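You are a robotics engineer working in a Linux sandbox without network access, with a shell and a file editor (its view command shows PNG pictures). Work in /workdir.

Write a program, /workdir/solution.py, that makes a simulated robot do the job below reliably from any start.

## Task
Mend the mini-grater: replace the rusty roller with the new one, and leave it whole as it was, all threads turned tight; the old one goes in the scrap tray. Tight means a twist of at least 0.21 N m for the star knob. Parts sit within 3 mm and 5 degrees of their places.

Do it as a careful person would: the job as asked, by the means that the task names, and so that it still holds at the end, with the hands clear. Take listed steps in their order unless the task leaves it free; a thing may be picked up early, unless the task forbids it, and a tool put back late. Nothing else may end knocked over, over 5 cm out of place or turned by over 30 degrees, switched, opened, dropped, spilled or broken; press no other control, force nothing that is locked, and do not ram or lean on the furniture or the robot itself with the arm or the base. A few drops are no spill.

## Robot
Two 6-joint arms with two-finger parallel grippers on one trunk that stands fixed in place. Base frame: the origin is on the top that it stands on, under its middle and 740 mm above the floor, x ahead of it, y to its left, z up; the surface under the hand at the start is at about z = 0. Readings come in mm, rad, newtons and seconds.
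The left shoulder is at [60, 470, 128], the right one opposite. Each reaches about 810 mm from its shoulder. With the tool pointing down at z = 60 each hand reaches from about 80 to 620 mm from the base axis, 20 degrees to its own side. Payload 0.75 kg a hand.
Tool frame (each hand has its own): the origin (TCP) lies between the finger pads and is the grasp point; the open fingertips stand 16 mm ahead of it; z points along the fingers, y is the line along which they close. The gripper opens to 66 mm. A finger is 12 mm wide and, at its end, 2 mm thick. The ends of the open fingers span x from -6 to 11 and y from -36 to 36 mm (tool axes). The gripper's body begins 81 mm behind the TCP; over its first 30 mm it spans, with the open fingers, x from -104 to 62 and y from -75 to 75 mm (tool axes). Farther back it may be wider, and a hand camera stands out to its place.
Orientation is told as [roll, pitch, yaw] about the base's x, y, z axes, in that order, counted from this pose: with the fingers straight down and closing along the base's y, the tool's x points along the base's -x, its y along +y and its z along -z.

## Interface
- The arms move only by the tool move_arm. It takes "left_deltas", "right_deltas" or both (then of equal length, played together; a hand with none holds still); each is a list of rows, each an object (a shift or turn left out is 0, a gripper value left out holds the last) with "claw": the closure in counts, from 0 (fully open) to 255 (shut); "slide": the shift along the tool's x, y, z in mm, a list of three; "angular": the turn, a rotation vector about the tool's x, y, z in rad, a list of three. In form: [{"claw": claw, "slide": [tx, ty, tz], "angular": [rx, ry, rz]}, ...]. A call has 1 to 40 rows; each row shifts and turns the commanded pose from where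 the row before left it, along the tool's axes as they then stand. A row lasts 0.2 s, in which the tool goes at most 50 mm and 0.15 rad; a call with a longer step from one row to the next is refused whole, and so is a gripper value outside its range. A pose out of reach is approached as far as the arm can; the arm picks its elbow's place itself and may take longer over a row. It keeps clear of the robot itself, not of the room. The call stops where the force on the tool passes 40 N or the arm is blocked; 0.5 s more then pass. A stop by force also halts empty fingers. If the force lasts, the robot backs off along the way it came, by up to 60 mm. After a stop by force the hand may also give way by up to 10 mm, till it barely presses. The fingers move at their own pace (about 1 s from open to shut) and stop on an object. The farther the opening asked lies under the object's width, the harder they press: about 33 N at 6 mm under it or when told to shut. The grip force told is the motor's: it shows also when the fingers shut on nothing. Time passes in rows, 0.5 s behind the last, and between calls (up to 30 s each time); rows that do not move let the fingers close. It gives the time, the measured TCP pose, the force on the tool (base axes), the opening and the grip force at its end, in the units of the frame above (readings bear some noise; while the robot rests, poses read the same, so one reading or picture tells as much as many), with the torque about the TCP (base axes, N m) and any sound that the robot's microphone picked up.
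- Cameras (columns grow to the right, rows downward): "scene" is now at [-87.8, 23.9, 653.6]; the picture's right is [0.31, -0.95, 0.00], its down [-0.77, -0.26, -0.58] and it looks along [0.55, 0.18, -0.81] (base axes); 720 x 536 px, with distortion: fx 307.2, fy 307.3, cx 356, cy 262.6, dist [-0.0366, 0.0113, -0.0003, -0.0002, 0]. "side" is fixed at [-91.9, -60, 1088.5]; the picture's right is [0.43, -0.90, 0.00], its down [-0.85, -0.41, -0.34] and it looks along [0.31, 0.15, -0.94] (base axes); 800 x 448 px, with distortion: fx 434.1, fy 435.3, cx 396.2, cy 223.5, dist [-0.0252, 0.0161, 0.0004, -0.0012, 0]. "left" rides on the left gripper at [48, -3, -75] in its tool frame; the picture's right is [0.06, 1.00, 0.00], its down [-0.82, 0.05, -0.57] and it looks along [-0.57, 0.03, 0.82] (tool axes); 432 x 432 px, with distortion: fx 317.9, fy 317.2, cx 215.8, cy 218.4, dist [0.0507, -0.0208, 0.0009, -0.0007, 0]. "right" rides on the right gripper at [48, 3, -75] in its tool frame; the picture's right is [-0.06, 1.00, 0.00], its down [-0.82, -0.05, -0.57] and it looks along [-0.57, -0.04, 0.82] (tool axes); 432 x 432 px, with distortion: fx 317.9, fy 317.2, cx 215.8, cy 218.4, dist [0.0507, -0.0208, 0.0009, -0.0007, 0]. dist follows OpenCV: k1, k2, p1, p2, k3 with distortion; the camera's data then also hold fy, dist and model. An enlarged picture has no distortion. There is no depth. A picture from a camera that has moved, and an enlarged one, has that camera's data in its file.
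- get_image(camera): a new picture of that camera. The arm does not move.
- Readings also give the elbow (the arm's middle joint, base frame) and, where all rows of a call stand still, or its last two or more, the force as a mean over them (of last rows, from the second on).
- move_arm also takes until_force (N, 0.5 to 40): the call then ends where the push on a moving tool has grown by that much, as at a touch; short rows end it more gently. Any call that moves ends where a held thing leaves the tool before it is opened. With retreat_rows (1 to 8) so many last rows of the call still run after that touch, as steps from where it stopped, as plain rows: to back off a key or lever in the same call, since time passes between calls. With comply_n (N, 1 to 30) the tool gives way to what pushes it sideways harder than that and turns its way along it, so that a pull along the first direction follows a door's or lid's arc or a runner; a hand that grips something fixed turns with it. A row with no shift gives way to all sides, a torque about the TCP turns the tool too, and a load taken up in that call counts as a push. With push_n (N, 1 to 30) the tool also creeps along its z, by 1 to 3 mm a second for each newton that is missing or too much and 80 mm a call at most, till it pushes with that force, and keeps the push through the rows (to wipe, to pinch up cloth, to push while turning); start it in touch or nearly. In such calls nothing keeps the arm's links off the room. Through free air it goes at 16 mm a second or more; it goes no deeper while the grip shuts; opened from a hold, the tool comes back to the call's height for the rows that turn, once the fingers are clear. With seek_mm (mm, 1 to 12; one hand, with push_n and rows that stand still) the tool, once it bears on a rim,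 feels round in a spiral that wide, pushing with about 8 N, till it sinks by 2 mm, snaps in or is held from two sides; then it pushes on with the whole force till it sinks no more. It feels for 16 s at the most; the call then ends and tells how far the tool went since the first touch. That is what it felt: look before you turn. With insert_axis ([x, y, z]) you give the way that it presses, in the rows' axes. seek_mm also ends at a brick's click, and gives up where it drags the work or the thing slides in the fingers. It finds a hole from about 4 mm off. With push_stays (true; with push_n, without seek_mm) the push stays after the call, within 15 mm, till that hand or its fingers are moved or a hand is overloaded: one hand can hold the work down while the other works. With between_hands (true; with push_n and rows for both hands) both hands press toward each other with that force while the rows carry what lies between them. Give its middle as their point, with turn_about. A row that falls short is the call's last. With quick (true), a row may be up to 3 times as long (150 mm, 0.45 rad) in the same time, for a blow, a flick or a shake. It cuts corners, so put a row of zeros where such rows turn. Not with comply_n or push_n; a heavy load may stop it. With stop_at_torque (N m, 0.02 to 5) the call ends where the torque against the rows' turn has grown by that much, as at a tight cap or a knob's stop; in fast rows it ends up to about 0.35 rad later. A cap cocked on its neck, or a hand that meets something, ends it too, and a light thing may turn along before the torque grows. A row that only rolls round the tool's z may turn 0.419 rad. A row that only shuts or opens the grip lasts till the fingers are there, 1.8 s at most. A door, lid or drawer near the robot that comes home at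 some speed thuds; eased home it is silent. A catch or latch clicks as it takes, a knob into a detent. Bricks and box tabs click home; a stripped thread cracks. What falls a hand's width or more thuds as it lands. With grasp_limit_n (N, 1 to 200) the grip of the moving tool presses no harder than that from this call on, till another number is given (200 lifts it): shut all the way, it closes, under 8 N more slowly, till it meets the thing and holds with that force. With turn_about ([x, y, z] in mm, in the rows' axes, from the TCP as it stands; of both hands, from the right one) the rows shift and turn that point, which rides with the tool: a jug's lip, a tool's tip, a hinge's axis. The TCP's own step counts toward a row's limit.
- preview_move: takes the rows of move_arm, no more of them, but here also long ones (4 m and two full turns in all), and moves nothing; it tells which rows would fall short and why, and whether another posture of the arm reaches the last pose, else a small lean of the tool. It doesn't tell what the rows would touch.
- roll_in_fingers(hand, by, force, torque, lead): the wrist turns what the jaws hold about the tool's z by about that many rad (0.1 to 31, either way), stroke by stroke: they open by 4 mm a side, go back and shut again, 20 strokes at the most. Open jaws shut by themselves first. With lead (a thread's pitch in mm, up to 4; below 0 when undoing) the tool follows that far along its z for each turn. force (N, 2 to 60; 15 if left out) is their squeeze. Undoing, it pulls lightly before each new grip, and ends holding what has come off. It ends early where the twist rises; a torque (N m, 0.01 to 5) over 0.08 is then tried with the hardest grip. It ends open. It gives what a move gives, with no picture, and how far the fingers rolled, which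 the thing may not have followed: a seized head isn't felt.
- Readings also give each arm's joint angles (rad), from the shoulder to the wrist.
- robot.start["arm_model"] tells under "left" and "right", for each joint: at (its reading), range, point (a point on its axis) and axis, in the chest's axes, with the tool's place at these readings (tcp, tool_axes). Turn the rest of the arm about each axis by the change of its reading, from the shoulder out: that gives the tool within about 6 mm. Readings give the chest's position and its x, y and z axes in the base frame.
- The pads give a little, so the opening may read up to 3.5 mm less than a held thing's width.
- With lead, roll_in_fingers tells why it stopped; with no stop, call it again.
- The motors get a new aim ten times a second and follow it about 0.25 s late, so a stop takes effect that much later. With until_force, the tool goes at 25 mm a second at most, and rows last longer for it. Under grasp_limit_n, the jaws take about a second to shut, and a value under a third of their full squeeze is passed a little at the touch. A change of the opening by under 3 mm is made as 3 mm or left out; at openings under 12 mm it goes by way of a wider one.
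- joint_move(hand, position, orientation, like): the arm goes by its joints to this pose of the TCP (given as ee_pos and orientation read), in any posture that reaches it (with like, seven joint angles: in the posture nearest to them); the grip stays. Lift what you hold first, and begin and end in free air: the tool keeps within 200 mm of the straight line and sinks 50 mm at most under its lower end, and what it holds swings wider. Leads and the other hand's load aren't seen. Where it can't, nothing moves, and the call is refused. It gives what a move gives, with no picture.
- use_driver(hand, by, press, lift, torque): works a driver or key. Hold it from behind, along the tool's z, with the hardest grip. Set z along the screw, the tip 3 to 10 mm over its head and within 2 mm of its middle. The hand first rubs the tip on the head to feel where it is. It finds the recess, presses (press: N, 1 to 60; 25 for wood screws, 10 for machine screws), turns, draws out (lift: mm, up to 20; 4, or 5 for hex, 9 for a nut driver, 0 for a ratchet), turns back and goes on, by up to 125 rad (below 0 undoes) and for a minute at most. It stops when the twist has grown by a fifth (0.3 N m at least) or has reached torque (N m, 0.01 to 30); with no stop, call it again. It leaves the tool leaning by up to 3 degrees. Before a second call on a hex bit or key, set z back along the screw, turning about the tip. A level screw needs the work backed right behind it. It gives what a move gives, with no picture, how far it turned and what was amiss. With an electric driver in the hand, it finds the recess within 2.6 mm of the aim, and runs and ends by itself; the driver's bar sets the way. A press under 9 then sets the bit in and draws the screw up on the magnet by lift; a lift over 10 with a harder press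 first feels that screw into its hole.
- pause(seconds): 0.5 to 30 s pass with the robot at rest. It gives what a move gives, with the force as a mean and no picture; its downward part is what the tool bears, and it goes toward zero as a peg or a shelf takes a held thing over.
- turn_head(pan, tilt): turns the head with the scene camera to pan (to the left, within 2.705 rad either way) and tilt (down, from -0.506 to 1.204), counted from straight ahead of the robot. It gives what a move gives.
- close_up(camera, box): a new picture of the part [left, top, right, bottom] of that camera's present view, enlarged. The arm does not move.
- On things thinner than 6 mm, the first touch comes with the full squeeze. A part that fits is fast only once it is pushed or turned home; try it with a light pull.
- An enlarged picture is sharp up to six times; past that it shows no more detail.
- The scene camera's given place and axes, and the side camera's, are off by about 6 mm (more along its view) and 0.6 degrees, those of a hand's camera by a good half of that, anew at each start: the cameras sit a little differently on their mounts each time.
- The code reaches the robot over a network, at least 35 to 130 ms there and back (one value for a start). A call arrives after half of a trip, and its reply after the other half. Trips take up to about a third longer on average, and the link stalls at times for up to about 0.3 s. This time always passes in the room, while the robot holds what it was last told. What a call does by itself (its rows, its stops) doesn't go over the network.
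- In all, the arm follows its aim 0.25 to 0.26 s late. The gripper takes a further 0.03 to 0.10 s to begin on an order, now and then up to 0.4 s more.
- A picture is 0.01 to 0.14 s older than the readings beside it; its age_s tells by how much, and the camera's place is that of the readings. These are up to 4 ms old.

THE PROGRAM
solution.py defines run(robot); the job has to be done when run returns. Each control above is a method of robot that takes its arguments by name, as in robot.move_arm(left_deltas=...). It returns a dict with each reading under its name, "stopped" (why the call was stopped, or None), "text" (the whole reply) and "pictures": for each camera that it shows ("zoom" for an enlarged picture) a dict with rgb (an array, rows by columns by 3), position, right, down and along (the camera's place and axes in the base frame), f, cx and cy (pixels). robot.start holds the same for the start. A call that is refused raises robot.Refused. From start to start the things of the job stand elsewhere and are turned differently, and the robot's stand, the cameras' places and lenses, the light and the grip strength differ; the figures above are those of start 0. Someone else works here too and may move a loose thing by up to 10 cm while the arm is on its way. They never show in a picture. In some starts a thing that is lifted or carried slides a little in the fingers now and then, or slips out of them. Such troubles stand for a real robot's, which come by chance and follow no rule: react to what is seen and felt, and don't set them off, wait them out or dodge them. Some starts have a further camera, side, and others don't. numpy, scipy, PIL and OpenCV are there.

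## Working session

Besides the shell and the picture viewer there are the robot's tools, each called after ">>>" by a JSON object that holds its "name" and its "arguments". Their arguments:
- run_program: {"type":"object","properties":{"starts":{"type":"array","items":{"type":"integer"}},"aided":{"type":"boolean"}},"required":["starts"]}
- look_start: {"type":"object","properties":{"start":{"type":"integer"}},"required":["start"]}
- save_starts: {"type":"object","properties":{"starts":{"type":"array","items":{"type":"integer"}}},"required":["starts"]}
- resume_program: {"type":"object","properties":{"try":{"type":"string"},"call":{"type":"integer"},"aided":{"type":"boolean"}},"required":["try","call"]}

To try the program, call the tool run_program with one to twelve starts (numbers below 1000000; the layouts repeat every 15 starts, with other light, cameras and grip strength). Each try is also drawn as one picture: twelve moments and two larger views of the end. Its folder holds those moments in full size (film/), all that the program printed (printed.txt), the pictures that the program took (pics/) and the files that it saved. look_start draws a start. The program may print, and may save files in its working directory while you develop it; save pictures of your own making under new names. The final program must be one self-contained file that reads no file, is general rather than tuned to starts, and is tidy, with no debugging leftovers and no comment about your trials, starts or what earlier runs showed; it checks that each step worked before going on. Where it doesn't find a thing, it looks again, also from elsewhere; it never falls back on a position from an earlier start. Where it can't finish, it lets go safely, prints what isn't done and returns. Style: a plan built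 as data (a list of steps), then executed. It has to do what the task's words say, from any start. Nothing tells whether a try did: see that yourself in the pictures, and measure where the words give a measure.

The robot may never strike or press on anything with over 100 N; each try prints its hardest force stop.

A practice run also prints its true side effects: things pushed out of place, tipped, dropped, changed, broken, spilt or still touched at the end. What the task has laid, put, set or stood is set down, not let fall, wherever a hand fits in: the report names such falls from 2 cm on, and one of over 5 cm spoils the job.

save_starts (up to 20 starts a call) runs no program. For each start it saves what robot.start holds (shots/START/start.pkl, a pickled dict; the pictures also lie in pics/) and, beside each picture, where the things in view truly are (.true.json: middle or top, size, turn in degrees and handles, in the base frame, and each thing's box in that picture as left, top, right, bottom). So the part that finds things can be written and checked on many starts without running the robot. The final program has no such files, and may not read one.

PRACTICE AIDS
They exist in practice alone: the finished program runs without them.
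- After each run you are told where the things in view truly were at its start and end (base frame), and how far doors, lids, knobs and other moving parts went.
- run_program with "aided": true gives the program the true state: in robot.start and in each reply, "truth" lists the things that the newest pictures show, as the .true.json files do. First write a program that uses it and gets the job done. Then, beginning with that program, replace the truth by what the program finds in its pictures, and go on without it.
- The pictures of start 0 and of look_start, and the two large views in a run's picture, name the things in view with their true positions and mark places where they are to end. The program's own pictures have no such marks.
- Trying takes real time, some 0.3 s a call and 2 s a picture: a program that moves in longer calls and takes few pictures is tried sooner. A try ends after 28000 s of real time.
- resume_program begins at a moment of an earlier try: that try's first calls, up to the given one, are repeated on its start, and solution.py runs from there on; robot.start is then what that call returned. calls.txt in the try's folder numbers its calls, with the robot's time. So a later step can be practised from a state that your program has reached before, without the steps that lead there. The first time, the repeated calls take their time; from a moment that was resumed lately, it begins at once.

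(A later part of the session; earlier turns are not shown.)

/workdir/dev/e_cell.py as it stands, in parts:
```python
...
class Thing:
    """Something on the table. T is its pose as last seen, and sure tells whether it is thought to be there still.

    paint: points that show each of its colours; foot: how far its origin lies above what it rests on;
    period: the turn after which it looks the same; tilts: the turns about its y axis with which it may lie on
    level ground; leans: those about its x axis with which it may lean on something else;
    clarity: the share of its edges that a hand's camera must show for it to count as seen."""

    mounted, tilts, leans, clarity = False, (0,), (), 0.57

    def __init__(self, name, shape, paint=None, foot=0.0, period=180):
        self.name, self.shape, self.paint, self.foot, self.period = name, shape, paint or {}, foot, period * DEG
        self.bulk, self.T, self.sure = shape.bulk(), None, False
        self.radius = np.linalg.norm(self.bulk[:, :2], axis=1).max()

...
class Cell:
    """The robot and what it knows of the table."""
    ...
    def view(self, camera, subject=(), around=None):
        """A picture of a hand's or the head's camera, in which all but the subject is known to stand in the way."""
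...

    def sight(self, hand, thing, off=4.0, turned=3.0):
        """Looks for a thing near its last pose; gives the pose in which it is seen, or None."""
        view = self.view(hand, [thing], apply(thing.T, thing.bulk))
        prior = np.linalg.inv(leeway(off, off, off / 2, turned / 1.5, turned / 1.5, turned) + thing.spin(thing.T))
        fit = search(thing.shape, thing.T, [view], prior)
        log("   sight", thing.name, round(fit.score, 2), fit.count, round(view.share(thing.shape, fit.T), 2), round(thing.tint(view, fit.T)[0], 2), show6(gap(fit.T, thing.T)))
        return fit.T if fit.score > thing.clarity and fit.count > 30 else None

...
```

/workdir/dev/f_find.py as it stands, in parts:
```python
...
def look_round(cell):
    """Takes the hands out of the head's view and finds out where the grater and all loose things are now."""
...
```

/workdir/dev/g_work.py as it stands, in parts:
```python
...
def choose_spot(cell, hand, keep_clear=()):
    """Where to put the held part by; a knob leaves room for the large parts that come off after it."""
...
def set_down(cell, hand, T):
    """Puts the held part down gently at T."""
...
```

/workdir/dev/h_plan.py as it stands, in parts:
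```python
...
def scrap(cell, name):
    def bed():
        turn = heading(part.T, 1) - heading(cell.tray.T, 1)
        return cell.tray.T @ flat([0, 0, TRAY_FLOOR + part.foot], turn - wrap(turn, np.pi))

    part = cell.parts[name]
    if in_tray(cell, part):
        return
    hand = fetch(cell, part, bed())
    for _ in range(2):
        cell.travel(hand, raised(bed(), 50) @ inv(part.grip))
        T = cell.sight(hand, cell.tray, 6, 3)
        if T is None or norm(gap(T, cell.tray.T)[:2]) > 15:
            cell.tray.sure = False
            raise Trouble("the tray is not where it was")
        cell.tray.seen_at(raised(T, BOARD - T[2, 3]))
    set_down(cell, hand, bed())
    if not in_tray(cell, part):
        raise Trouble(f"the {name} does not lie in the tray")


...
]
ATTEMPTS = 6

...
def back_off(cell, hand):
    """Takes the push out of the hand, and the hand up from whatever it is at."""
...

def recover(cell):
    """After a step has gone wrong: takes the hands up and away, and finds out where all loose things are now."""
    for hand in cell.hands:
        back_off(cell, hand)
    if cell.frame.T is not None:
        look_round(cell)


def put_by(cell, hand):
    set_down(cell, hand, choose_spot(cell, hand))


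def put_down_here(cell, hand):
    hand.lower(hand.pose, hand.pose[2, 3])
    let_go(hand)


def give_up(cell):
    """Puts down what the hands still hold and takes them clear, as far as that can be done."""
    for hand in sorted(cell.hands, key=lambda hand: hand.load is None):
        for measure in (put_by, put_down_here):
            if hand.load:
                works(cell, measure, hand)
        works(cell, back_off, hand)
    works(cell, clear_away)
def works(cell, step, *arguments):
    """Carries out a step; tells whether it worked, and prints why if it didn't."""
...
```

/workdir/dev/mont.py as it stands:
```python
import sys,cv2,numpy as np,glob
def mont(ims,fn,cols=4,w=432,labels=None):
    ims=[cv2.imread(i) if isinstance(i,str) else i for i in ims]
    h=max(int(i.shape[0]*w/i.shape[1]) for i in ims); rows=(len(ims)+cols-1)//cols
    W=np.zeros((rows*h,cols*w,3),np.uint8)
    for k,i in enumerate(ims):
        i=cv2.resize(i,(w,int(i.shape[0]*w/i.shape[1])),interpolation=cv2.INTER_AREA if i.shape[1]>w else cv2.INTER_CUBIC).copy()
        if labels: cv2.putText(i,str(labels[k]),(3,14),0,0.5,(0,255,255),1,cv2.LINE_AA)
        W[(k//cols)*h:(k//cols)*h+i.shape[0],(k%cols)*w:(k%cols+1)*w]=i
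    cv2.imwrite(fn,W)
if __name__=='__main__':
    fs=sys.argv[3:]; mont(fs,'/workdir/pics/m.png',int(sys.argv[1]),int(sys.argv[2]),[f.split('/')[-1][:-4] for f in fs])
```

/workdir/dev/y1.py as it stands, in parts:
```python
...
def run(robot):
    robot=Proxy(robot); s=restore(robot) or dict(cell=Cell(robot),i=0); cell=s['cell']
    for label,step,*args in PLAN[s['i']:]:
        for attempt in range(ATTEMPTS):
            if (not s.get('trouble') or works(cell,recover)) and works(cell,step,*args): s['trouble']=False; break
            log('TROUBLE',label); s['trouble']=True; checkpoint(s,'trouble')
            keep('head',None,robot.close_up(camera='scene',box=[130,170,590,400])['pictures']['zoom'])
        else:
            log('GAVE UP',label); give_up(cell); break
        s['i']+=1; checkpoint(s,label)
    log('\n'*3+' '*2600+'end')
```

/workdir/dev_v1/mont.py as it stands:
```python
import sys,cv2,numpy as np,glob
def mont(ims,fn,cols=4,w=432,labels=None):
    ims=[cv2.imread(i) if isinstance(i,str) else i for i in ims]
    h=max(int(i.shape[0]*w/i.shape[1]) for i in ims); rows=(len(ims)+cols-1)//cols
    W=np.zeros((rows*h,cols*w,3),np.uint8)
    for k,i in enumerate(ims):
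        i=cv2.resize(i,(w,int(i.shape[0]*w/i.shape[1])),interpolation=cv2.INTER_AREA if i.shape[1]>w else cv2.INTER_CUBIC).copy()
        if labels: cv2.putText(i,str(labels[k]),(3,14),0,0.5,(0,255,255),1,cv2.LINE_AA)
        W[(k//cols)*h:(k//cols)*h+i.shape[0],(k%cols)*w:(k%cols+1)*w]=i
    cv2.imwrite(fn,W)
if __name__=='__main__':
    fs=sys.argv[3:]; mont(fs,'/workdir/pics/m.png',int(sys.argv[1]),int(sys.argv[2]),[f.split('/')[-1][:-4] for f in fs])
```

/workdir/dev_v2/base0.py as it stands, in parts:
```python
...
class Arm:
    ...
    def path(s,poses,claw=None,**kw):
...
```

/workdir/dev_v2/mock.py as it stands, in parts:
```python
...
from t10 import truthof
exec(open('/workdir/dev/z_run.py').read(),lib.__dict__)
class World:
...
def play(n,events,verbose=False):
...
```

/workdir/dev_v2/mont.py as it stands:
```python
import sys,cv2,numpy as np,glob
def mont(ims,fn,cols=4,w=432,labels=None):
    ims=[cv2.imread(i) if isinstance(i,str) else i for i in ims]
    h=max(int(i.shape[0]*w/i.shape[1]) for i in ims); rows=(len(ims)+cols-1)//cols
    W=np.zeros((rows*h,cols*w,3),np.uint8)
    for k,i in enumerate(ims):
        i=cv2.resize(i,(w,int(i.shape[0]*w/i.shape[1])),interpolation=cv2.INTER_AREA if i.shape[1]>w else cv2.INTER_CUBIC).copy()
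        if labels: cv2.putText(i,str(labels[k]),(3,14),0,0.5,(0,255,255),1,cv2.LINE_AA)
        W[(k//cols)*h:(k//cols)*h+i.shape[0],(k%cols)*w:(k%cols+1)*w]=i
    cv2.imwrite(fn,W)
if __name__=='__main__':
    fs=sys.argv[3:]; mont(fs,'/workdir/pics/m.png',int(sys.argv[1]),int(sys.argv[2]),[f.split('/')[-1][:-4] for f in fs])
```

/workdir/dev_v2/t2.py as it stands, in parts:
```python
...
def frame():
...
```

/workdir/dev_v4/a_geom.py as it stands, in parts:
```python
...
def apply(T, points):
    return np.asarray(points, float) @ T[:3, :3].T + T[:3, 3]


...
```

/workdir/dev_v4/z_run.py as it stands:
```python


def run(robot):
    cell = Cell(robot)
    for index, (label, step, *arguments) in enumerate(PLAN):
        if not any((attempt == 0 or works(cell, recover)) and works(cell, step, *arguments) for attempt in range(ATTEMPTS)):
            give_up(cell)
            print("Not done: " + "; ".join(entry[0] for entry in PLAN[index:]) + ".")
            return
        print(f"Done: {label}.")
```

>>> {"name": "run_program", "arguments": {"starts": [236,237,238,239,240,241,242,243,244,245,246,247]}}

```text
start 236: the program ran to its end; ended at 1418 s after 706 calls; force stops 0; side effects: none; picture: runs/048_start236/film.png
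truly, at the start (base frame, mm): new roller middle [172.0, -247.0, 33.0], turned -98.0 degrees; red bearing clamp middle [265.0, -30.0, 86.0], turned -90.0 degrees; steel hopper middle [265.0, -30.0, 128.0], turned -90.0 degrees; star knob middle [265.0, 58.0, 104.0], turned -90.0 degrees; star knob middle [265.0, -118.0, 104.0], turned -90.0 degrees; rusty roller middle [266.0, -30.0, 74.0], turned -90.0 degrees; scrap tray top [245.0, 240.0, 16.0], turned -90.0 degrees; green grater frame middle [307.0, -30.0, 60.0], turned -90.0 degrees; roller rest middle [265.0, -280.0, 29.0], turned -90.0 degrees; scrap tray middle [245.0, 240.0, 25.0], turned -90.0 degrees; beige work board middle [335.0, -30.0, 6.0], turned -90.0 degrees; grater leaflet middle [627.0, 241.0, 133.0], turned -91.0 degrees
truly, at the end (base frame, mm): new roller middle [264.0, -28.0, 74.0], turned -90.0 degrees; red bearing clamp middle [265.0, -29.0, 85.0], turned -90.0 degrees; steel hopper middle [265.0, -28.0, 128.0], turned -90.0 degrees; star knob middle [265.0, 59.0, 104.0], turned 94.0 degrees; star knob middle [264.0, -117.0, 104.0], turned 141.0 degrees; rusty roller middle [249.0, 241.0, 37.0], turned -90.0 degrees; scrap tray top [245.0, 241.0, 16.0], turned -90.0 degrees; roller rest middle [265.0, -279.0, 29.0], turned -90.0 degrees; scrap tray middle [245.0, 241.0, 25.0], turned -90.0 degrees; green grater frame middle [307.0, -29.0, 60.0], turned -90.0 degrees; grater leaflet middle [627.0, 241.0, 133.0], turned -91.0 degrees; beige work board middle [335.0, -29.0, 6.0], turned -90.0 degrees
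Done: find the grater.
Done: calibrate the arms on the grater.
Done: find the board, the tray, the new roller and its rest.
Done: take off the left knob.
Done: take off the right knob.
Done: take off the hopper.
Done: take off the clamp.
Done: lay the rusty roller in the scrap tray.
Done: put in the new roller.
Done: put on the clamp.
Done: put on the hopper.
Done: put on the left knob.
Done: turn the left knob tight.
Done: put on the right knob.
Done: turn the right knob tight.
Done: look the work over with the hands clear.

start 237: the program ran to its end; ended at 1437 s after 721 calls; force stops 0; side effects: none; picture: runs/048_start237/film.png
truly, at the start (base frame, mm): new roller middle [203.0, -259.0, 33.0], turned 80.0 degrees; red bearing clamp middle [265.0, -30.0, 86.0], turned -90.0 degrees; steel hopper middle [265.0, -30.0, 128.0], turned -90.0 degrees; star knob middle [265.0, 58.0, 104.0], turned -90.0 degrees; star knob middle [265.0, -118.0, 104.0], turned -90.0 degrees; rusty roller middle [266.0, -30.0, 74.0], turned -90.0 degrees; scrap tray top [245.0, 240.0, 16.0], turned -90.0 degrees; green grater frame middle [307.0, -30.0, 60.0], turned -90.0 degrees; beige work board middle [335.0, -30.0, 6.0], turned -90.0 degrees; roller rest middle [265.0, -280.0, 29.0], turned -90.0 degrees; scrap tray middle [245.0, 240.0, 25.0], turned -90.0 degrees; grater leaflet middle [623.0, 207.0, 133.0], turned -88.0 degrees
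truly, at the end (base frame, mm): new roller middle [264.0, -28.0, 74.0], turned -90.0 degrees; red bearing clamp middle [265.0, -28.0, 85.0], turned -90.0 degrees; steel hopper middle [266.0, -28.0, 128.0], turned -90.0 degrees; star knob middle [265.0, 59.0, 104.0], turned 108.0 degrees; star knob middle [265.0, -117.0, 104.0], turned -148.0 degrees; rusty roller middle [249.0, 236.0, 37.0], turned -90.0 degrees; scrap tray top [245.0, 241.0, 16.0], turned -90.0 degrees; roller rest middle [265.0, -279.0, 29.0], turned -90.0 degrees; scrap tray middle [245.0, 241.0, 25.0], turned -90.0 degrees; green grater frame middle [307.0, -29.0, 60.0], turned -90.0 degrees; grater leaflet middle [623.0, 207.0, 133.0], turned -88.0 degrees; beige work board middle [335.0, -29.0, 6.0], turned -90.0 degrees
Done: find the grater.
Done: calibrate the arms on the grater.
Done: find the board, the tray, the new roller and its rest.
Done: take off the left knob.
Done: take off the right knob.
Done: take off the hopper.
Done: take off the clamp.
Done: lay the rusty roller in the scrap tray.
Done: put in the new roller.
Done: put on the clamp.
Done: put on the hopper.
Done: put on the left knob.
Done: turn the left knob tight.
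Done: put on the right knob.
Done: turn the right knob tight.
Done: look the work over with the hands clear.

start 238: the program ran to its end; ended at 1590 s after 787 calls; force stops 0; side effects: none; picture: runs/048_start238/film.png
truly, at the start (base frame, mm): new roller middle [269.0, -329.0, 33.0], turned 160.0 degrees; red bearing clamp middle [265.0, 20.0, 86.0], turned -90.0 degrees; steel hopper middle [265.0, 20.0, 128.0], turned -90.0 degrees; star knob middle [265.0, 108.0, 104.0], turned -90.0 degrees; star knob middle [265.0, -68.0, 104.0], turned -90.0 degrees; rusty roller middle [266.0, 20.0, 74.0], turned -90.0 degrees; scrap tray top [245.0, 290.0, 16.0], turned -90.0 degrees; green grater frame middle [307.0, 20.0, 60.0], turned -90.0 degrees; beige work board middle [335.0, 20.0, 6.0], turned -90.0 degrees; roller rest middle [265.0, -230.0, 29.0], turned -90.0 degrees; scrap tray middle [245.0, 290.0, 25.0], turned -90.0 degrees; grater leaflet middle [628.0, 244.0, 133.0], turned -88.0 degrees
truly, at the end (base frame, mm): new roller middle [263.0, 21.0, 74.0], turned -90.0 degrees; red bearing clamp middle [263.0, 20.0, 85.0], turned -90.0 degrees; steel hopper middle [263.0, 21.0, 128.0], turned -90.0 degrees; star knob middle [264.0, 108.0, 104.0], turned -84.0 degrees; star knob middle [264.0, -68.0, 104.0], turned 106.0 degrees; rusty roller middle [248.0, 286.0, 37.0], turned -90.0 degrees; scrap tray top [244.0, 290.0, 16.0], turned -90.0 degrees; scrap tray middle [244.0, 290.0, 25.0], turned -90.0 degrees; roller rest middle [264.0, -230.0, 29.0], turned -90.0 degrees; grater leaflet middle [628.0, 244.0, 133.0], turned -88.0 degrees; green grater frame middle [306.0, 20.0, 60.0], turned -90.0 degrees; beige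 work board middle [334.0, 20.0, 6.0], turned -90.0 degrees
Done: find the grater.
Done: calibrate the arms on the grater.
Done: find the board, the tray, the new roller and its rest.
Done: take off the left knob.
Done: take off the right knob.
Done: take off the hopper.
Done: take off the clamp.
Done: lay the rusty roller in the scrap tray.
Done: put in the new roller.
Trouble: the clamp slipped out of the fingers.
Done: put on the clamp.
Done: put on the hopper.
Done: put on the left knob.
Done: turn the left knob tight.
Done: put on the right knob.
Done: turn the right knob tight.
Done: look the work over with the hands clear.

start 239: the program ran to its end; ended at 1459 s after 698 calls; force stops 0; side effects: none; picture: runs/048_start239/film.png
truly, at the start (base frame, mm): new roller middle [200.0, -244.0, 33.0], turned 166.0 degrees; red bearing clamp middle [265.0, -30.0, 86.0], turned -90.0 degrees; steel hopper middle [265.0, -30.0, 128.0], turned -90.0 degrees; star knob middle [265.0, 58.0, 104.0], turned -90.0 degrees; star knob middle [265.0, -118.0, 104.0], turned -90.0 degrees; rusty roller middle [266.0, -30.0, 74.0], turned -90.0 degrees; scrap tray top [245.0, 240.0, 16.0], turned -90.0 degrees; green grater frame middle [307.0, -30.0, 60.0], turned -90.0 degrees; scrap tray middle [245.0, 240.0, 25.0], turned -90.0 degrees; roller rest middle [265.0, -280.0, 29.0], turned -90.0 degrees; beige work board middle [335.0, -30.0, 6.0], turned -90.0 degrees; grater leaflet middle [630.0, 191.0, 133.0], turned -90.0 degrees
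truly, at the end (base frame, mm): new roller middle [265.0, -28.0, 74.0], turned -90.0 degrees; red bearing clamp middle [266.0, -28.0, 85.0], turned -90.0 degrees; steel hopper middle [266.0, -28.0, 128.0], turned -90.0 degrees; star knob middle [265.0, 59.0, 104.0], turned 65.0 degrees; star knob middle [265.0, -117.0, 104.0], turned 154.0 degrees; rusty roller middle [249.0, 239.0, 37.0], turned -90.0 degrees; scrap tray top [245.0, 240.0, 16.0], turned -90.0 degrees; roller rest middle [266.0, -279.0, 29.0], turned -90.0 degrees; scrap tray middle [245.0, 240.0, 25.0], turned -90.0 degrees; green grater frame middle [308.0, -29.0, 60.0], turned -90.0 degrees; grater leaflet middle [630.0, 191.0, 133.0], turned -90.0 degrees; beige work board middle [335.0, -29.0, 6.0], turned -90.0 degrees
Done: find the grater.
Done: calibrate the arms on the grater.
Done: find the board, the tray, the new roller and its rest.
Done: take off the left knob.
Done: take off the right knob.
Done: take off the hopper.
Done: take off the clamp.
Done: lay the rusty roller in the scrap tray.
Done: put in the new roller.
Done: put on the clamp.
Done: put on the hopper.
Done: put on the left knob.
Done: turn the left knob tight.
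Done: put on the right knob.
Done: turn the right knob tight.
Done: look the work over with the hands clear.

start 240: the program ran to its end; ended at 1566 s after 774 calls; force stops 0; side effects: none; picture: runs/048_start240/film.png
truly, at the start (base frame, mm): new roller middle [204.0, -208.0, 33.0], turned -163.0 degrees; red bearing clamp middle [265.0, 20.0, 86.0], turned -90.0 degrees; steel hopper middle [265.0, 20.0, 128.0], turned -90.0 degrees; star knob middle [265.0, 108.0, 104.0], turned -90.0 degrees; star knob middle [265.0, -68.0, 104.0], turned -90.0 degrees; rusty roller middle [266.0, 20.0, 74.0], turned -90.0 degrees; scrap tray top [245.0, 290.0, 16.0], turned -90.0 degrees; green grater frame middle [307.0, 20.0, 60.0], turned -90.0 degrees; beige work board middle [335.0, 20.0, 6.0], turned -90.0 degrees; scrap tray middle [245.0, 290.0, 25.0], turned -90.0 degrees; roller rest middle [265.0, -230.0, 29.0], turned -90.0 degrees
truly, at the end (base frame, mm): new roller middle [265.0, 21.0, 74.0], turned -90.0 degrees; red bearing clamp middle [265.0, 21.0, 85.0], turned -90.0 degrees; steel hopper middle [265.0, 20.0, 128.0], turned -91.0 degrees; star knob middle [265.0, 108.0, 104.0], turned -34.0 degrees; star knob middle [265.0, -68.0, 104.0], turned 143.0 degrees; rusty roller middle [250.0, 284.0, 37.0], turned -90.0 degrees; scrap tray top [245.0, 290.0, 16.0], turned -90.0 degrees; scrap tray middle [245.0, 290.0, 25.0], turned -90.0 degrees; roller rest middle [266.0, -230.0, 29.0], turned -90.0 degrees; grater leaflet middle [635.0, 260.0, 133.0], turned -90.0 degrees; green grater frame middle [307.0, 20.0, 60.0], turned -90.0 degrees; beige work board middle [335.0, 20.0, 6.0], turned -90.0 degrees
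Done: find the grater.
Done: calibrate the arms on the grater.
Done: find the board, the tray, the new roller and its rest.
Done: take off the left knob.
Done: take off the right knob.
Done: take off the hopper.
Done: take off the clamp.
Done: lay the rusty roller in the scrap tray.
Done: put in the new roller.
Trouble: the clamp slipped out of the fingers.
Trouble: the clamp slipped out of the fingers.
Done: put on the clamp.
Done: put on the hopper.
Done: put on the left knob.
Done: turn the left knob tight.
Done: put on the right knob.
Done: turn the right knob tight.
Done: look the work over with the hands clear.

start 241: the program ran to its end; ended at 1437 s after 719 calls; force stops 0; side effects: none; picture: runs/048_start241/film.png
truly, at the start (base frame, mm): new roller middle [180.0, -172.0, 33.0], turned 163.0 degrees; red bearing clamp middle [265.0, 120.0, 86.0], turned -90.0 degrees; steel hopper middle [265.0, 120.0, 128.0], turned -90.0 degrees; star knob middle [265.0, 208.0, 104.0], turned -90.0 degrees; star knob middle [265.0, 32.0, 104.0], turned -90.0 degrees; rusty roller middle [266.0, 120.0, 74.0], turned -90.0 degrees; scrap tray top [245.0, 390.0, 16.0], turned -90.0 degrees; scrap tray middle [245.0, 390.0, 25.0], turned -90.0 degrees; green grater frame middle [307.0, 120.0, 60.0], turned -90.0 degrees; grater leaflet middle [629.0, 409.0, 133.0], turned -88.0 degrees; beige work board middle [335.0, 120.0, 6.0], turned -90.0 degrees
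truly, at the end (base frame, mm): new roller middle [265.0, 119.0, 74.0], turned -90.0 degrees; red bearing clamp middle [265.0, 120.0, 85.0], turned -90.0 degrees; steel hopper middle [267.0, 119.0, 128.0], turned -90.0 degrees; star knob middle [266.0, 208.0, 104.0], turned 95.0 degrees; star knob middle [266.0, 32.0, 104.0], turned 170.0 degrees; rusty roller middle [251.0, 387.0, 37.0], turned -90.0 degrees; scrap tray top [246.0, 390.0, 16.0], turned -90.0 degrees; scrap tray middle [246.0, 390.0, 25.0], turned -90.0 degrees; green grater frame middle [308.0, 120.0, 60.0], turned -90.0 degrees; roller rest middle [266.0, -130.0, 29.0], turned -90.0 degrees; beige work board middle [336.0, 120.0, 6.0], turned -90.0 degrees; grater leaflet middle [629.0, 409.0, 133.0], turned -88.0 degrees
Done: find the grater.
Done: calibrate the arms on the grater.
Done: find the board, the tray, the new roller and its rest.
Done: take off the left knob.
Done: take off the right knob.
Done: take off the hopper.
Done: take off the clamp.
Done: lay the rusty roller in the scrap tray.
Done: put in the new roller.
Done: put on the clamp.
Done: put on the hopper.
Done: put on the left knob.
Done: turn the left knob tight.
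Done: put on the right knob.
Done: turn the right knob tight.
Done: look the work over with the hands clear.

start 242: the program ran to its end; ended at 1412 s after 713 calls; force stops 0; side effects: none; picture: runs/048_start242/film.png
truly, at the start (base frame, mm): new roller middle [205.0, -70.0, 33.0], turned 126.0 degrees; red bearing clamp middle [265.0, 120.0, 86.0], turned -90.0 degrees; steel hopper middle [265.0, 120.0, 128.0], turned -90.0 degrees; star knob middle [265.0, 208.0, 104.0], turned -90.0 degrees; star knob middle [265.0, 32.0, 104.0], turned -90.0 degrees; rusty roller middle [266.0, 120.0, 74.0], turned -90.0 degrees; scrap tray top [245.0, 390.0, 16.0], turned -90.0 degrees; scrap tray middle [245.0, 390.0, 25.0], turned -90.0 degrees; grater leaflet middle [621.0, 351.0, 133.0], turned -90.0 degrees; green grater frame middle [307.0, 120.0, 60.0], turned -90.0 degrees; beige work board middle [335.0, 120.0, 6.0], turned -90.0 degrees
truly, at the end (base frame, mm): new roller middle [265.0, 119.0, 74.0], turned -90.0 degrees; red bearing clamp middle [266.0, 120.0, 85.0], turned -90.0 degrees; steel hopper middle [266.0, 119.0, 128.0], turned -90.0 degrees; star knob middle [266.0, 208.0, 104.0], turned -111.0 degrees; star knob middle [265.0, 32.0, 104.0], turned 99.0 degrees; rusty roller middle [250.0, 389.0, 37.0], turned -90.0 degrees; scrap tray top [246.0, 390.0, 16.0], turned -90.0 degrees; scrap tray middle [246.0, 390.0, 25.0], turned -90.0 degrees; green grater frame middle [308.0, 120.0, 60.0], turned -90.0 degrees; roller rest middle [265.0, -130.0, 29.0], turned -90.0 degrees; beige work board middle [335.0, 120.0, 6.0], turned -90.0 degrees; grater leaflet middle [621.0, 351.0, 133.0], turned -90.0 degrees
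Done: find the grater.
Done: calibrate the arms on the grater.
Done: find the board, the tray, the new roller and its rest.
Done: take off the left knob.
Done: take off the right knob.
Done: take off the hopper.
Done: take off the clamp.
Done: lay the rusty roller in the scrap tray.
Done: put in the new roller.
Done: put on the clamp.
Done: put on the hopper.
Done: put on the left knob.
Done: turn the left knob tight.
Done: put on the right knob.
Done: turn the right knob tight.
Done: look the work over with the hands clear.

start 243: the program ran to its end; ended at 1463 s after 729 calls; force stops 0; side effects: none; picture: runs/048_start243/film.png
truly, at the start (base frame, mm): new roller middle [220.0, -265.0, 33.0], turned 86.0 degrees; red bearing clamp middle [265.0, -30.0, 86.0], turned -90.0 degrees; steel hopper middle [265.0, -30.0, 128.0], turned -90.0 degrees; star knob middle [265.0, 58.0, 104.0], turned -90.0 degrees; star knob middle [265.0, -118.0, 104.0], turned -90.0 degrees; rusty roller middle [266.0, -30.0, 74.0], turned -90.0 degrees; scrap tray top [245.0, 240.0, 16.0], turned -90.0 degrees; green grater frame middle [307.0, -30.0, 60.0], turned -90.0 degrees; roller rest middle [265.0, -280.0, 29.0], turned -90.0 degrees; scrap tray middle [245.0, 240.0, 25.0], turned -90.0 degrees; beige work board middle [335.0, -30.0, 6.0], turned -90.0 degrees; grater leaflet middle [635.0, 210.0, 133.0], turned -90.0 degrees
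truly, at the end (base frame, mm): new roller middle [265.0, -29.0, 74.0], turned -90.0 degrees; red bearing clamp middle [264.0, -30.0, 85.0], turned -90.0 degrees; steel hopper middle [264.0, -29.0, 128.0], turned -90.0 degrees; star knob middle [265.0, 58.0, 104.0], turned 126.0 degrees; star knob middle [264.0, -118.0, 104.0], turned 109.0 degrees; rusty roller middle [250.0, 237.0, 37.0], turned -90.0 degrees; scrap tray top [245.0, 240.0, 16.0], turned -90.0 degrees; roller rest middle [265.0, -280.0, 29.0], turned -90.0 degrees; scrap tray middle [245.0, 240.0, 25.0], turned -90.0 degrees; green grater frame middle [307.0, -30.0, 60.0], turned -90.0 degrees; grater leaflet middle [635.0, 210.0, 133.0], turned -90.0 degrees; beige work board middle [335.0, -30.0, 6.0], turned -90.0 degrees
Done: find the grater.
Done: calibrate the arms on the grater.
Done: find the board, the tray, the new roller and its rest.
Done: take off the left knob.
Done: take off the right knob.
Done: take off the hopper.
Done: take off the clamp.
Done: lay the rusty roller in the scrap tray.
Done: put in the new roller.
Done: put on the clamp.
Done: put on the hopper.
Done: put on the left knob.
Done: turn the left knob tight.
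Done: put on the right knob.
Done: turn the right knob tight.
Done: look the work over with the hands clear.

start 244: the program ran to its end; ended at 1527 s after 729 calls; force stops 0; side effects: none; picture: runs/048_start244/film.png
truly, at the start (base frame, mm): new roller middle [222.0, -342.0, 36.0], turned 38.0 degrees; red bearing clamp middle [265.0, -80.0, 86.0], turned -90.0 degrees; steel hopper middle [265.0, -80.0, 128.0], turned -90.0 degrees; star knob middle [265.0, 8.0, 104.0], turned -90.0 degrees; star knob middle [265.0, -168.0, 104.0], turned -90.0 degrees; rusty roller middle [266.0, -80.0, 74.0], turned -90.0 degrees; scrap tray top [245.0, 190.0, 16.0], turned -90.0 degrees; green grater frame middle [307.0, -80.0, 60.0], turned -90.0 degrees; roller rest middle [265.0, -330.0, 29.0], turned -90.0 degrees; beige work board middle [335.0, -80.0, 6.0], turned -90.0 degrees; scrap tray middle [245.0, 190.0, 25.0], turned -90.0 degrees
truly, at the end (base frame, mm): new roller middle [266.0, -79.0, 74.0], turned -90.0 degrees; red bearing clamp middle [265.0, -80.0, 85.0], turned -90.0 degrees; steel hopper middle [266.0, -78.0, 128.0], turned -90.0 degrees; star knob middle [265.0, 9.0, 104.0], turned 95.0 degrees; star knob middle [265.0, -167.0, 104.0], turned 63.0 degrees; rusty roller middle [249.0, 190.0, 37.0], turned -90.0 degrees; scrap tray top [245.0, 191.0, 16.0], turned -90.0 degrees; roller rest middle [268.0, -327.0, 29.0], turned -91.0 degrees; scrap tray middle [245.0, 191.0, 25.0], turned -90.0 degrees; green grater frame middle [308.0, -79.0, 60.0], turned -90.0 degrees; beige work board middle [335.0, -79.0, 6.0], turned -90.0 degrees; grater leaflet middle [632.0, 172.0, 133.0], turned -90.0 degrees
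Done: find the grater.
Done: calibrate the arms on the grater.
Done: find the board, the tray, the new roller and its rest.
Done: take off the left knob.
Done: take off the right knob.
Done: take off the hopper.
Done: take off the clamp.
Done: lay the rusty roller in the scrap tray.
Done: put in the new roller.
Done: put on the clamp.
Done: put on the hopper.
Done: put on the left knob.
Done: turn the left knob tight.
Done: put on the right knob.
Done: turn the right knob tight.
Done: look the work over with the hands clear.

start 245: the program ran to its end; ended at 803 s after 425 calls; force stops 0; side effects: none; picture: runs/048_start245/film.png
truly, at the start (base frame, mm): new roller middle [215.0, -326.0, 36.0], turned 31.0 degrees; red bearing clamp middle [265.0, -80.0, 86.0], turned -90.0 degrees; steel hopper middle [265.0, -80.0, 128.0], turned -90.0 degrees; star knob middle [265.0, 8.0, 104.0], turned -90.0 degrees; star knob middle [265.0, -168.0, 104.0], turned -90.0 degrees; rusty roller middle [266.0, -80.0, 74.0], turned -90.0 degrees; scrap tray top [245.0, 190.0, 16.0], turned -90.0 degrees; green grater frame middle [307.0, -80.0, 60.0], turned -90.0 degrees; roller rest middle [265.0, -330.0, 29.0], turned -90.0 degrees; beige work board middle [335.0, -80.0, 6.0], turned -90.0 degrees; scrap tray middle [245.0, 190.0, 25.0], turned -90.0 degrees
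truly, at the end (base frame, mm): new roller middle [213.0, -322.0, 35.0], turned 41.0 degrees; red bearing clamp middle [457.0, -218.0, 17.0], turned -90.0 degrees; steel hopper middle [351.0, -327.0, 50.0], turned -90.0 degrees; star knob middle [350.0, 90.0, 23.0], turned 136.0 degrees; star knob middle [197.0, -257.0, 23.0], turned 135.0 degrees; rusty roller middle [430.0, 102.0, 33.0], turned -90.0 degrees; scrap tray top [245.0, 190.0, 16.0], turned -90.0 degrees; roller rest middle [267.0, -329.0, 29.0], turned -91.0 degrees; scrap tray middle [245.0, 190.0, 25.0], turned -90.0 degrees; green grater frame middle [307.0, -80.0, 60.0], turned -90.0 degrees; beige work board middle [335.0, -80.0, 6.0], turned -90.0 degrees; grater leaflet middle [631.0, 115.0, 133.0], turned -89.0 degrees
Done: find the grater.
Done: calibrate the arms on the grater.
Done: find the board, the tray, the new roller and its rest.
Done: take off the left knob.
Done: take off the right knob.
Done: take off the hopper.
Done: take off the clamp.
Trouble: the tray is not where it was.
Trouble: the tray is not where it was.
Trouble: the tray is not where it was.
Trouble: the tray is not where it was.
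Trouble: the tray is not where it was.
Trouble: the tray is not where it was.
Not done: lay the rusty roller in the scrap tray; put in the new roller; put on the clamp; put on the hopper; put on the left knob; turn the left knob tight; put on the right knob; turn the right knob tight; look the work over with the hands clear.

start 246: the program ran to its end; ended at 1450 s after 716 calls; force stops 0; side effects: none; picture: runs/048_start246/film.png
truly, at the start (base frame, mm): new roller middle [172.0, -231.0, 33.0], turned 26.0 degrees; red bearing clamp middle [265.0, -30.0, 86.0], turned -90.0 degrees; steel hopper middle [265.0, -30.0, 128.0], turned -90.0 degrees; star knob middle [265.0, 58.0, 104.0], turned -90.0 degrees; star knob middle [265.0, -118.0, 104.0], turned -90.0 degrees; rusty roller middle [266.0, -30.0, 74.0], turned -90.0 degrees; scrap tray top [245.0, 240.0, 16.0], turned -90.0 degrees; green grater frame middle [307.0, -30.0, 60.0], turned -90.0 degrees; roller rest middle [265.0, -280.0, 29.0], turned -90.0 degrees; beige work board middle [335.0, -30.0, 6.0], turned -90.0 degrees; scrap tray middle [245.0, 240.0, 25.0], turned -90.0 degrees; grater leaflet middle [635.0, 210.0, 133.0], turned -90.0 degrees
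truly, at the end (base frame, mm): new roller middle [265.0, -29.0, 74.0], turned -90.0 degrees; red bearing clamp middle [265.0, -30.0, 85.0], turned -90.0 degrees; steel hopper middle [265.0, -29.0, 128.0], turned -90.0 degrees; star knob middle [265.0, 59.0, 104.0], turned 98.0 degrees; star knob middle [265.0, -117.0, 104.0], turned 131.0 degrees; rusty roller middle [249.0, 238.0, 37.0], turned -90.0 degrees; scrap tray top [245.0, 240.0, 16.0], turned -90.0 degrees; roller rest middle [265.0, -280.0, 29.0], turned -90.0 degrees; scrap tray middle [245.0, 240.0, 25.0], turned -90.0 degrees; green grater frame middle [308.0, -29.0, 60.0], turned -90.0 degrees; grater leaflet middle [635.0, 210.0, 133.0], turned -90.0 degrees; beige work board middle [335.0, -30.0, 6.0], turned -90.0 degrees
Done: find the grater.
Done: calibrate the arms on the grater.
Done: find the board, the tray, the new roller and its rest.
Done: take off the left knob.
Done: take off the right knob.
Done: take off the hopper.
Done: take off the clamp.
Done: lay the rusty roller in the scrap tray.
Done: put in the new roller.
Done: put on the clamp.
Done: put on the hopper.
Done: put on the left knob.
Done: turn the left knob tight.
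Done: put on the right knob.
Done: turn the right knob tight.
Done: look the work over with the hands clear.

start 247: the program ran to its end; ended at 1432 s after 715 calls; force stops 0; side effects: none; picture: runs/048_start247/film.png
truly, at the start (base frame, mm): new roller middle [168.0, -213.0, 33.0], turned -97.0 degrees; red bearing clamp middle [265.0, -30.0, 86.0], turned -90.0 degrees; steel hopper middle [265.0, -30.0, 128.0], turned -90.0 degrees; star knob middle [265.0, 58.0, 104.0], turned -90.0 degrees; star knob middle [265.0, -118.0, 104.0], turned -90.0 degrees; rusty roller middle [266.0, -30.0, 74.0], turned -90.0 degrees; scrap tray top [245.0, 240.0, 16.0], turned -90.0 degrees; green grater frame middle [307.0, -30.0, 60.0], turned -90.0 degrees; beige work board middle [335.0, -30.0, 6.0], turned -90.0 degrees; roller rest middle [265.0, -280.0, 29.0], turned -90.0 degrees; scrap tray middle [245.0, 240.0, 25.0], turned -90.0 degrees; grater leaflet middle [626.0, 186.0, 133.0], turned -91.0 degrees
truly, at the end (base frame, mm): new roller middle [264.0, -28.0, 74.0], turned -90.0 degrees; red bearing clamp middle [265.0, -28.0, 85.0], turned -90.0 degrees; steel hopper middle [265.0, -28.0, 128.0], turned -90.0 degrees; star knob middle [265.0, 59.0, 104.0], turned 116.0 degrees; star knob middle [265.0, -117.0, 104.0], turned -145.0 degrees; rusty roller middle [248.0, 236.0, 37.0], turned -89.0 degrees; scrap tray top [245.0, 240.0, 16.0], turned -90.0 degrees; roller rest middle [265.0, -279.0, 29.0], turned -90.0 degrees; scrap tray middle [245.0, 240.0, 25.0], turned -90.0 degrees; green grater frame middle [307.0, -29.0, 60.0], turned -90.0 degrees; grater leaflet middle [626.0, 186.0, 133.0], turned -91.0 degrees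; beige work board middle [335.0, -29.0, 6.0], turned -90.0 degrees
Done: find the grater.
Done: calibrate the arms on the grater.
Done: find the board, the tray, the new roller and its rest.
Done: take off the left knob.
Done: take off the right knob.
Done: take off the hopper.
Done: take off the clamp.
Done: lay the rusty roller in the scrap tray.
Done: put in the new roller.
Done: put on the clamp.
Done: put on the hopper.
Done: put on the left knob.
Done: turn the left knob tight.
Done: put on the right knob.
Done: turn the right knob tight.
Done: look the work over with the hands clear.
```

```bash
cd /workdir; d=runs/048_start245/pics; tail -n 90 runs/048_start245/calls.txt | awk '{printf "%s:%s ",$1,substr($4,1,1)}'; echo; ls $d/*.png | tail -64 | head -24 | xargs python3 dev/mont.py 6 260
```

```text
336:m 337:m 338:m 339:c 340:m 341:c 342:m 343:m 344:m 345:c 346:c 347:c 348:c 349:c 350:c 351:c 352:c 353:c 354:m 355:c 356:m 357:m 358:m 359:c 360:c 361:c 362:c 363:c 364:c 365:c 366:c 367:c 368:m 369:c 370:m 371:m 372:m 373:c 374:c 375:c 376:c 377:c 378:c 379:c 380:c 381:c 382:m 383:c 384:m 385:m 386:m 387:c 388:c 389:c 390:c 391:c 392:c 393:c 394:c 395:c 396:m 397:c 398:m 399:m 400:m 401:c 402:c 403:c 404:c 405:c 406:c 407:c 408:c 409:c 410:m 411:c 412:m 413:c 414:m 415:m 416:m 417:m 418:m 419:m 420:m 421:m 422:c 423:m 424:m 425:m 
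```

View /workdir/pics/m.png

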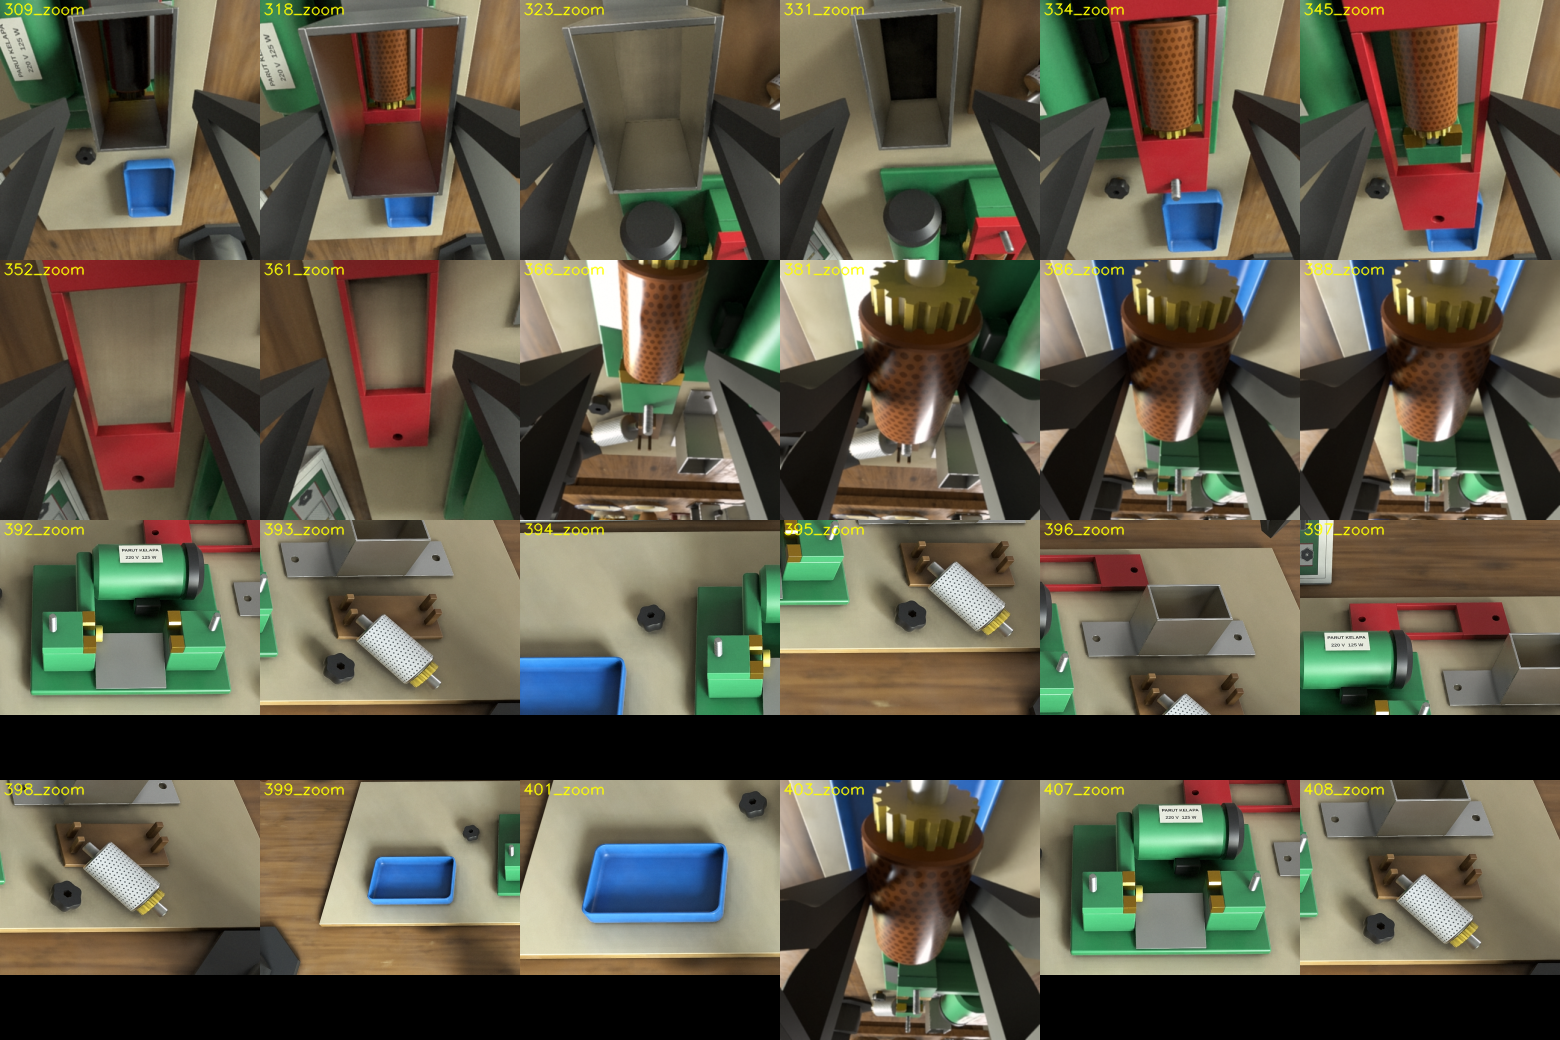

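```bash
cd /workdir; python3 - <<'E'
import glob,re,numpy as np,collections
S=collections.defaultdict(list); M=collections.defaultdict(list)
for f in sorted(glob.glob('runs/03[5-9]_*/printed.txt')+glob.glob('runs/04[0347]_*/printed.txt')):
    L=open(f).read().split('\n'); run=f.split('/')[1]
    for i,l in enumerate(L):
        step=next((x.split(' ',7)[-1] for x in L[i:] if x.startswith('== call')),'').replace('left ','').replace('right ','')
        m=re.match(r'\w+ mount \[.*?\] \[(.*)\]',l)
        if m: v=[float(x) for x in m.group(1).split(',')]; S['mount 2nd best'].append((sorted(v)[-2],len(v),run))
        m=re.match(r'\s+bearings \w+ \[.*?\] ([\d.]+) (\d+)',l)
        if m: S['bearings '+step].append((float(m.group(1)),int(m.group(2)),run))
        m=re.match(r'\s+sight tray ([\d.]+) (\d+)',l)
        if m: S['tray count'].append((int(m.group(2)),run))
        m=re.match(r'\s+sight (.*?) ([\d.]+) (\d+) ([\d.]+) ([\d.]+) \[(.*)\]',l)
        if m and L[i+1].startswith('== call') and ('put ' in L[i+1] or 'tight' in L[i+1]):
            v=np.array([float(x) for x in m.group(6).split()]); v[1]-=0.7*('roller' in l); M[step].append([np.hypot(*v[:2]),abs(v[2]),np.hypot(*v[3:5]),int(m.group(3))])
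        m=re.match(r'\s+grater ([\d.]+)',l)
        if m: S['head grater'].append((float(m.group(1)),run))
for k,v in S.items(): print(k,len(v),'median',np.median([x[0] for x in v]),sorted(v)[:4], min(x[1] for x in v) if 'bear' in k else '')
for k,v in M.items(): v=np.array(v); print(k,len(v),'xy,z,tilt: median',np.median(v,0).round(1),'max',v.max(0).round(1),'min count',v[:,3].min())
E
```

```text
mount 2nd best 66 median 0.96 [(0.87, 3, '047_start229'), (0.9, 3, '036_start2'), (0.9, 3, '038_start100'), (0.91, 3, '039_start116')] 
bearings calibrate the arms on the grater 192 median 0.87 [(0.73, 397, '036_start4'), (0.76, 508, '038_start106'), (0.76, 933, '039_start116'), (0.77, 770, '038_start108')] 178
bearings take off the knob 64 median 0.93 [(0.85, 224, '036_start2'), (0.85, 235, '039_start122'), (0.85, 253, '043_start215'), (0.86, 206, '038_start100')] 206
bearings take off the hopper 31 median 0.79 [(0.68, 774, '039_start114'), (0.7, 776, '039_start115'), (0.72, 692, '039_start116'), (0.72, 740, '039_start118')] 664
bearings take off the clamp 29 median 0.8 [(0.73, 629, '039_start116'), (0.73, 635, '043_start214'), (0.74, 690, '039_start118'), (0.75, 630, '036_start6')] 615
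bearings lay the rusty roller in the scrap tray 32 median 0.82 [(0.77, 442, '038_start101'), (0.77, 482, '039_start123'), (0.78, 409, '038_start102'), (0.78, 433, '039_start114')] 302
tray count 58 median 41.5 [(33, '036_start7'), (37, '036_start4'), (37, '036_start6'), (37, '038_start100')] 
bearings put in the new roller 96 median 0.87 [(0.7, 127, '039_start119'), (0.74, 67, '039_start113'), (0.76, 137, '036_start6'), (0.76, 172, '039_start121')] 62
bearings put on the clamp 89 median 0.76 [(0.61, 281, '038_start106'), (0.63, 277, '038_start106'), (0.64, 323, '039_start113'), (0.65, 287, '039_start118')] 211
bearings put on the hopper 94 median 0.79 [(0.61, 360, '039_start116'), (0.67, 351, '036_start4'), (0.67, 369, '039_start119'), (0.69, 367, '036_start4')] 308
bearings put on the knob 170 median 0.86 [(0.71, 218, '043_start215'), (0.72, 254, '043_start215'), (0.74, 156, '038_start100'), (0.76, 254, '039_start113')] 156
bearings turn the knob tight 104 median 0.885 [(0.71, 243, '043_start215'), (0.77, 234, '038_start100'), (0.77, 500, '039_start118'), (0.77, 533, '036_start6')] 209
head grater 79 median 0.88 [(0.66, '039_start114'), (0.75, '038_start101'), (0.8, '039_start121'), (0.81, '039_start121')] 
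bearings trouble 12 median 0.88 [(0.83, 772, '039_start113'), (0.84, 295, '036_start4'), (0.84, 678, '039_start114'), (0.86, 687, '039_start121')] 109
bearings  14 median 0.775 [(0.69, 297, '047_start229'), (0.74, 252, '044_start214'), (0.74, 339, '047_start229'), (0.75, 518, '047_start229')] 247
put in the new roller 26 xy,z,tilt: median [  0.8   0.6   0.7 191. ] max [  1.8   1.9   1.6 208. ] min count 88.0
put on the clamp 24 xy,z,tilt: median [  0.7   0.8   1.  310.5] max [  1.7   1.6   2.5 320. ] min count 296.0
put on the hopper 24 xy,z,tilt: median [  0.9   0.6   0.3 277. ] max [  1.3   1.2   1.  299. ] min count 219.0
put on the knob 48 xy,z,tilt: median [  0.9   0.5   2.  127. ] max [  1.8   1.8   3.4 128. ] min count 119.0
turn the knob tight 48 xy,z,tilt: median [  0.8   0.6   1.4 127. ] max [  1.7   1.4   3.3 128. ] min count 125.0
```

```bash
cd /workdir; rm -rf dev_v5; mkdir dev_v5; cp dev/[a-h]_*.py dev/z_run.py dev_v5/
python3 - <<'E'
def sub(fn,a,b):
    s=open(fn).read(); assert s.count(a)==1,(fn,a,s.count(a)); open(fn,'w').write(s.replace(a,b))
e='dev/e_cell.py'; h='dev/h_plan.py'; z='dev/z_run.py'
sub(e,'def sight(self, hand, thing,','def sight(self, camera, thing,')
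sub(e,'view = self.view(hand, [thing], apply(thing.T, thing.bulk))','view = self.view(camera, [thing], apply(thing.T, thing.bulk))')
sub(e,"that a hand's camera must show","that a close look must show")
sub(h,'''        T = cell.sight(hand, cell.tray, 6, 3)
''','''        T = cell.sight(hand, cell.tray, 6, 3)
        if T is None:  # the roller may hide the tray from the hand's camera
            T = cell.sight(cell.head, cell.tray, 6, 3)
''')
sub(h,'ATTEMPTS = 6','ATTEMPTS = 8')
sub(h,'''def recover(cell):
    """After a step has gone wrong: takes the hands up and away, and finds out where all loose things are now."""
    for hand in cell.hands:
        back_off(cell, hand)
    if cell.frame.T is not None:
        look_round(cell)


def put_by(cell, hand):
    set_down(cell, hand, choose_spot(cell, hand))
''','''def put_by(cell, hand):
    set_down(cell, hand, choose_spot(cell, hand))


def recover(cell, failures):
    """After a step has gone wrong: takes the hands up and away, and finds out where all loose things are now.

    After every third failure, what they hold is put by, to be taken afresh."""
    for hand in cell.hands:
        back_off(cell, hand)
    if cell.frame.T is not None:
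        look_round(cell)
    for hand in cell.hands:
        if hand.load and failures % 3 == 0:
            put_by(cell, hand)
''')
sub(z,'''        if not any((attempt == 0 or works(cell, recover)) and works(cell, step, *arguments) for attempt in range(ATTEMPTS)):
''','''        attempts = ((k == 0 or works(cell, recover, k)) and works(cell, step, *arguments) for k in range(ATTEMPTS))
        if not any(attempts):
''')
sub('dev/y1.py','works(cell,recover)','works(cell,recover,attempt)')
E
cat dev/z_run.py
cat > dev/t25.py <<'E'
# mock: the tray is never seen in the first three tries; the roller must be put by and taken afresh
import sys; sys.path.insert(0,'/workdir/dev')
import mock, lib
old=lib.Cell.sight; n=[0]
def sight(s,c,t,*a):
    if t is s.tray and n[0]<6: n[0]+=1; return None
    return old(s,c,t,*a)
lib.Cell.sight=sight; mock.play(5,{})
E
timeout 400 env OMP_NUM_THREADS=1 python3 dev/t25.py 2>&1 | cut -c1-260; dev/mk.sh dev/y1.py
```

```text
def run(robot):
    cell = Cell(robot)
    for index, (label, step, *arguments) in enumerate(PLAN):
        attempts = ((k == 0 or works(cell, recover, k)) and works(cell, step, *arguments) for k in range(ATTEMPTS))
        if not any(attempts):
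            give_up(cell)
            print("Not done: " + "; ".join(entry[0] for entry in PLAN[index:]) + ".")
            return
        print(f"Done: {label}.")
Done: find the grater.
Done: calibrate the arms on the grater.
Done: find the board, the tray, the new roller and its rest.
Done: take off the left knob.
Done: take off the right knob.
   grip choice hopper right 1.45 2 0 0 [ 0.  0. 66.]
Done: take off the hopper.
   grip choice clamp right 1.21 2 0 0 [ 0.   0.  16.3]
Done: take off the clamp.
   grip choice rusty roller left 2.51 87 18 0 [-0. -3.  4.]
Trouble: the tray is not where it was.
Trouble: the tray is not where it was.
Trouble: the tray is not where it was.
   grip choice rusty roller left 2.88 60 0 0 [ 0. -3.  4.]
Done: lay the rusty roller in the scrap tray.
   grip choice new roller right 2.97 40 0 0 [ 0. 12.  4.]
Done: put in the new roller.
   grip choice clamp right 3.14 60 0 0 [ 0.   0.  16.3]
Done: put on the clamp.
   grip choice hopper right 3.4 2 0 0 [ 0.  0. 66.]
Done: put on the hopper.
   grip choice left knob left 3.39 76 0 0 [ 0.  0. 21.]
Done: put on the left knob.
Done: turn the left knob tight.
   grip choice right knob right 3.48 107 0 0 [ 0.  0. 21.]
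Done: put on the right knob.
Done: turn the right knob tight.
Done: look the work over with the hands clear.
584 {'left knob': [0.0, 0.0, -0.06, 0.0, 0.0], 'right knob': [0.0, 0.0, -0.06, 0.0, 0.0], 'hopper': [0.0, -0.0, -0.0, 0.0, 0.0], 'clamp': [0.0, 0.0, 0.0, -0.0, 0.0], 'rusty roller': [-20.0, 270.0, -36.75, 0.0, 0.0], 'new roller': [0.0, -0.7, 0.0, -0.0, -0.0]} 
```

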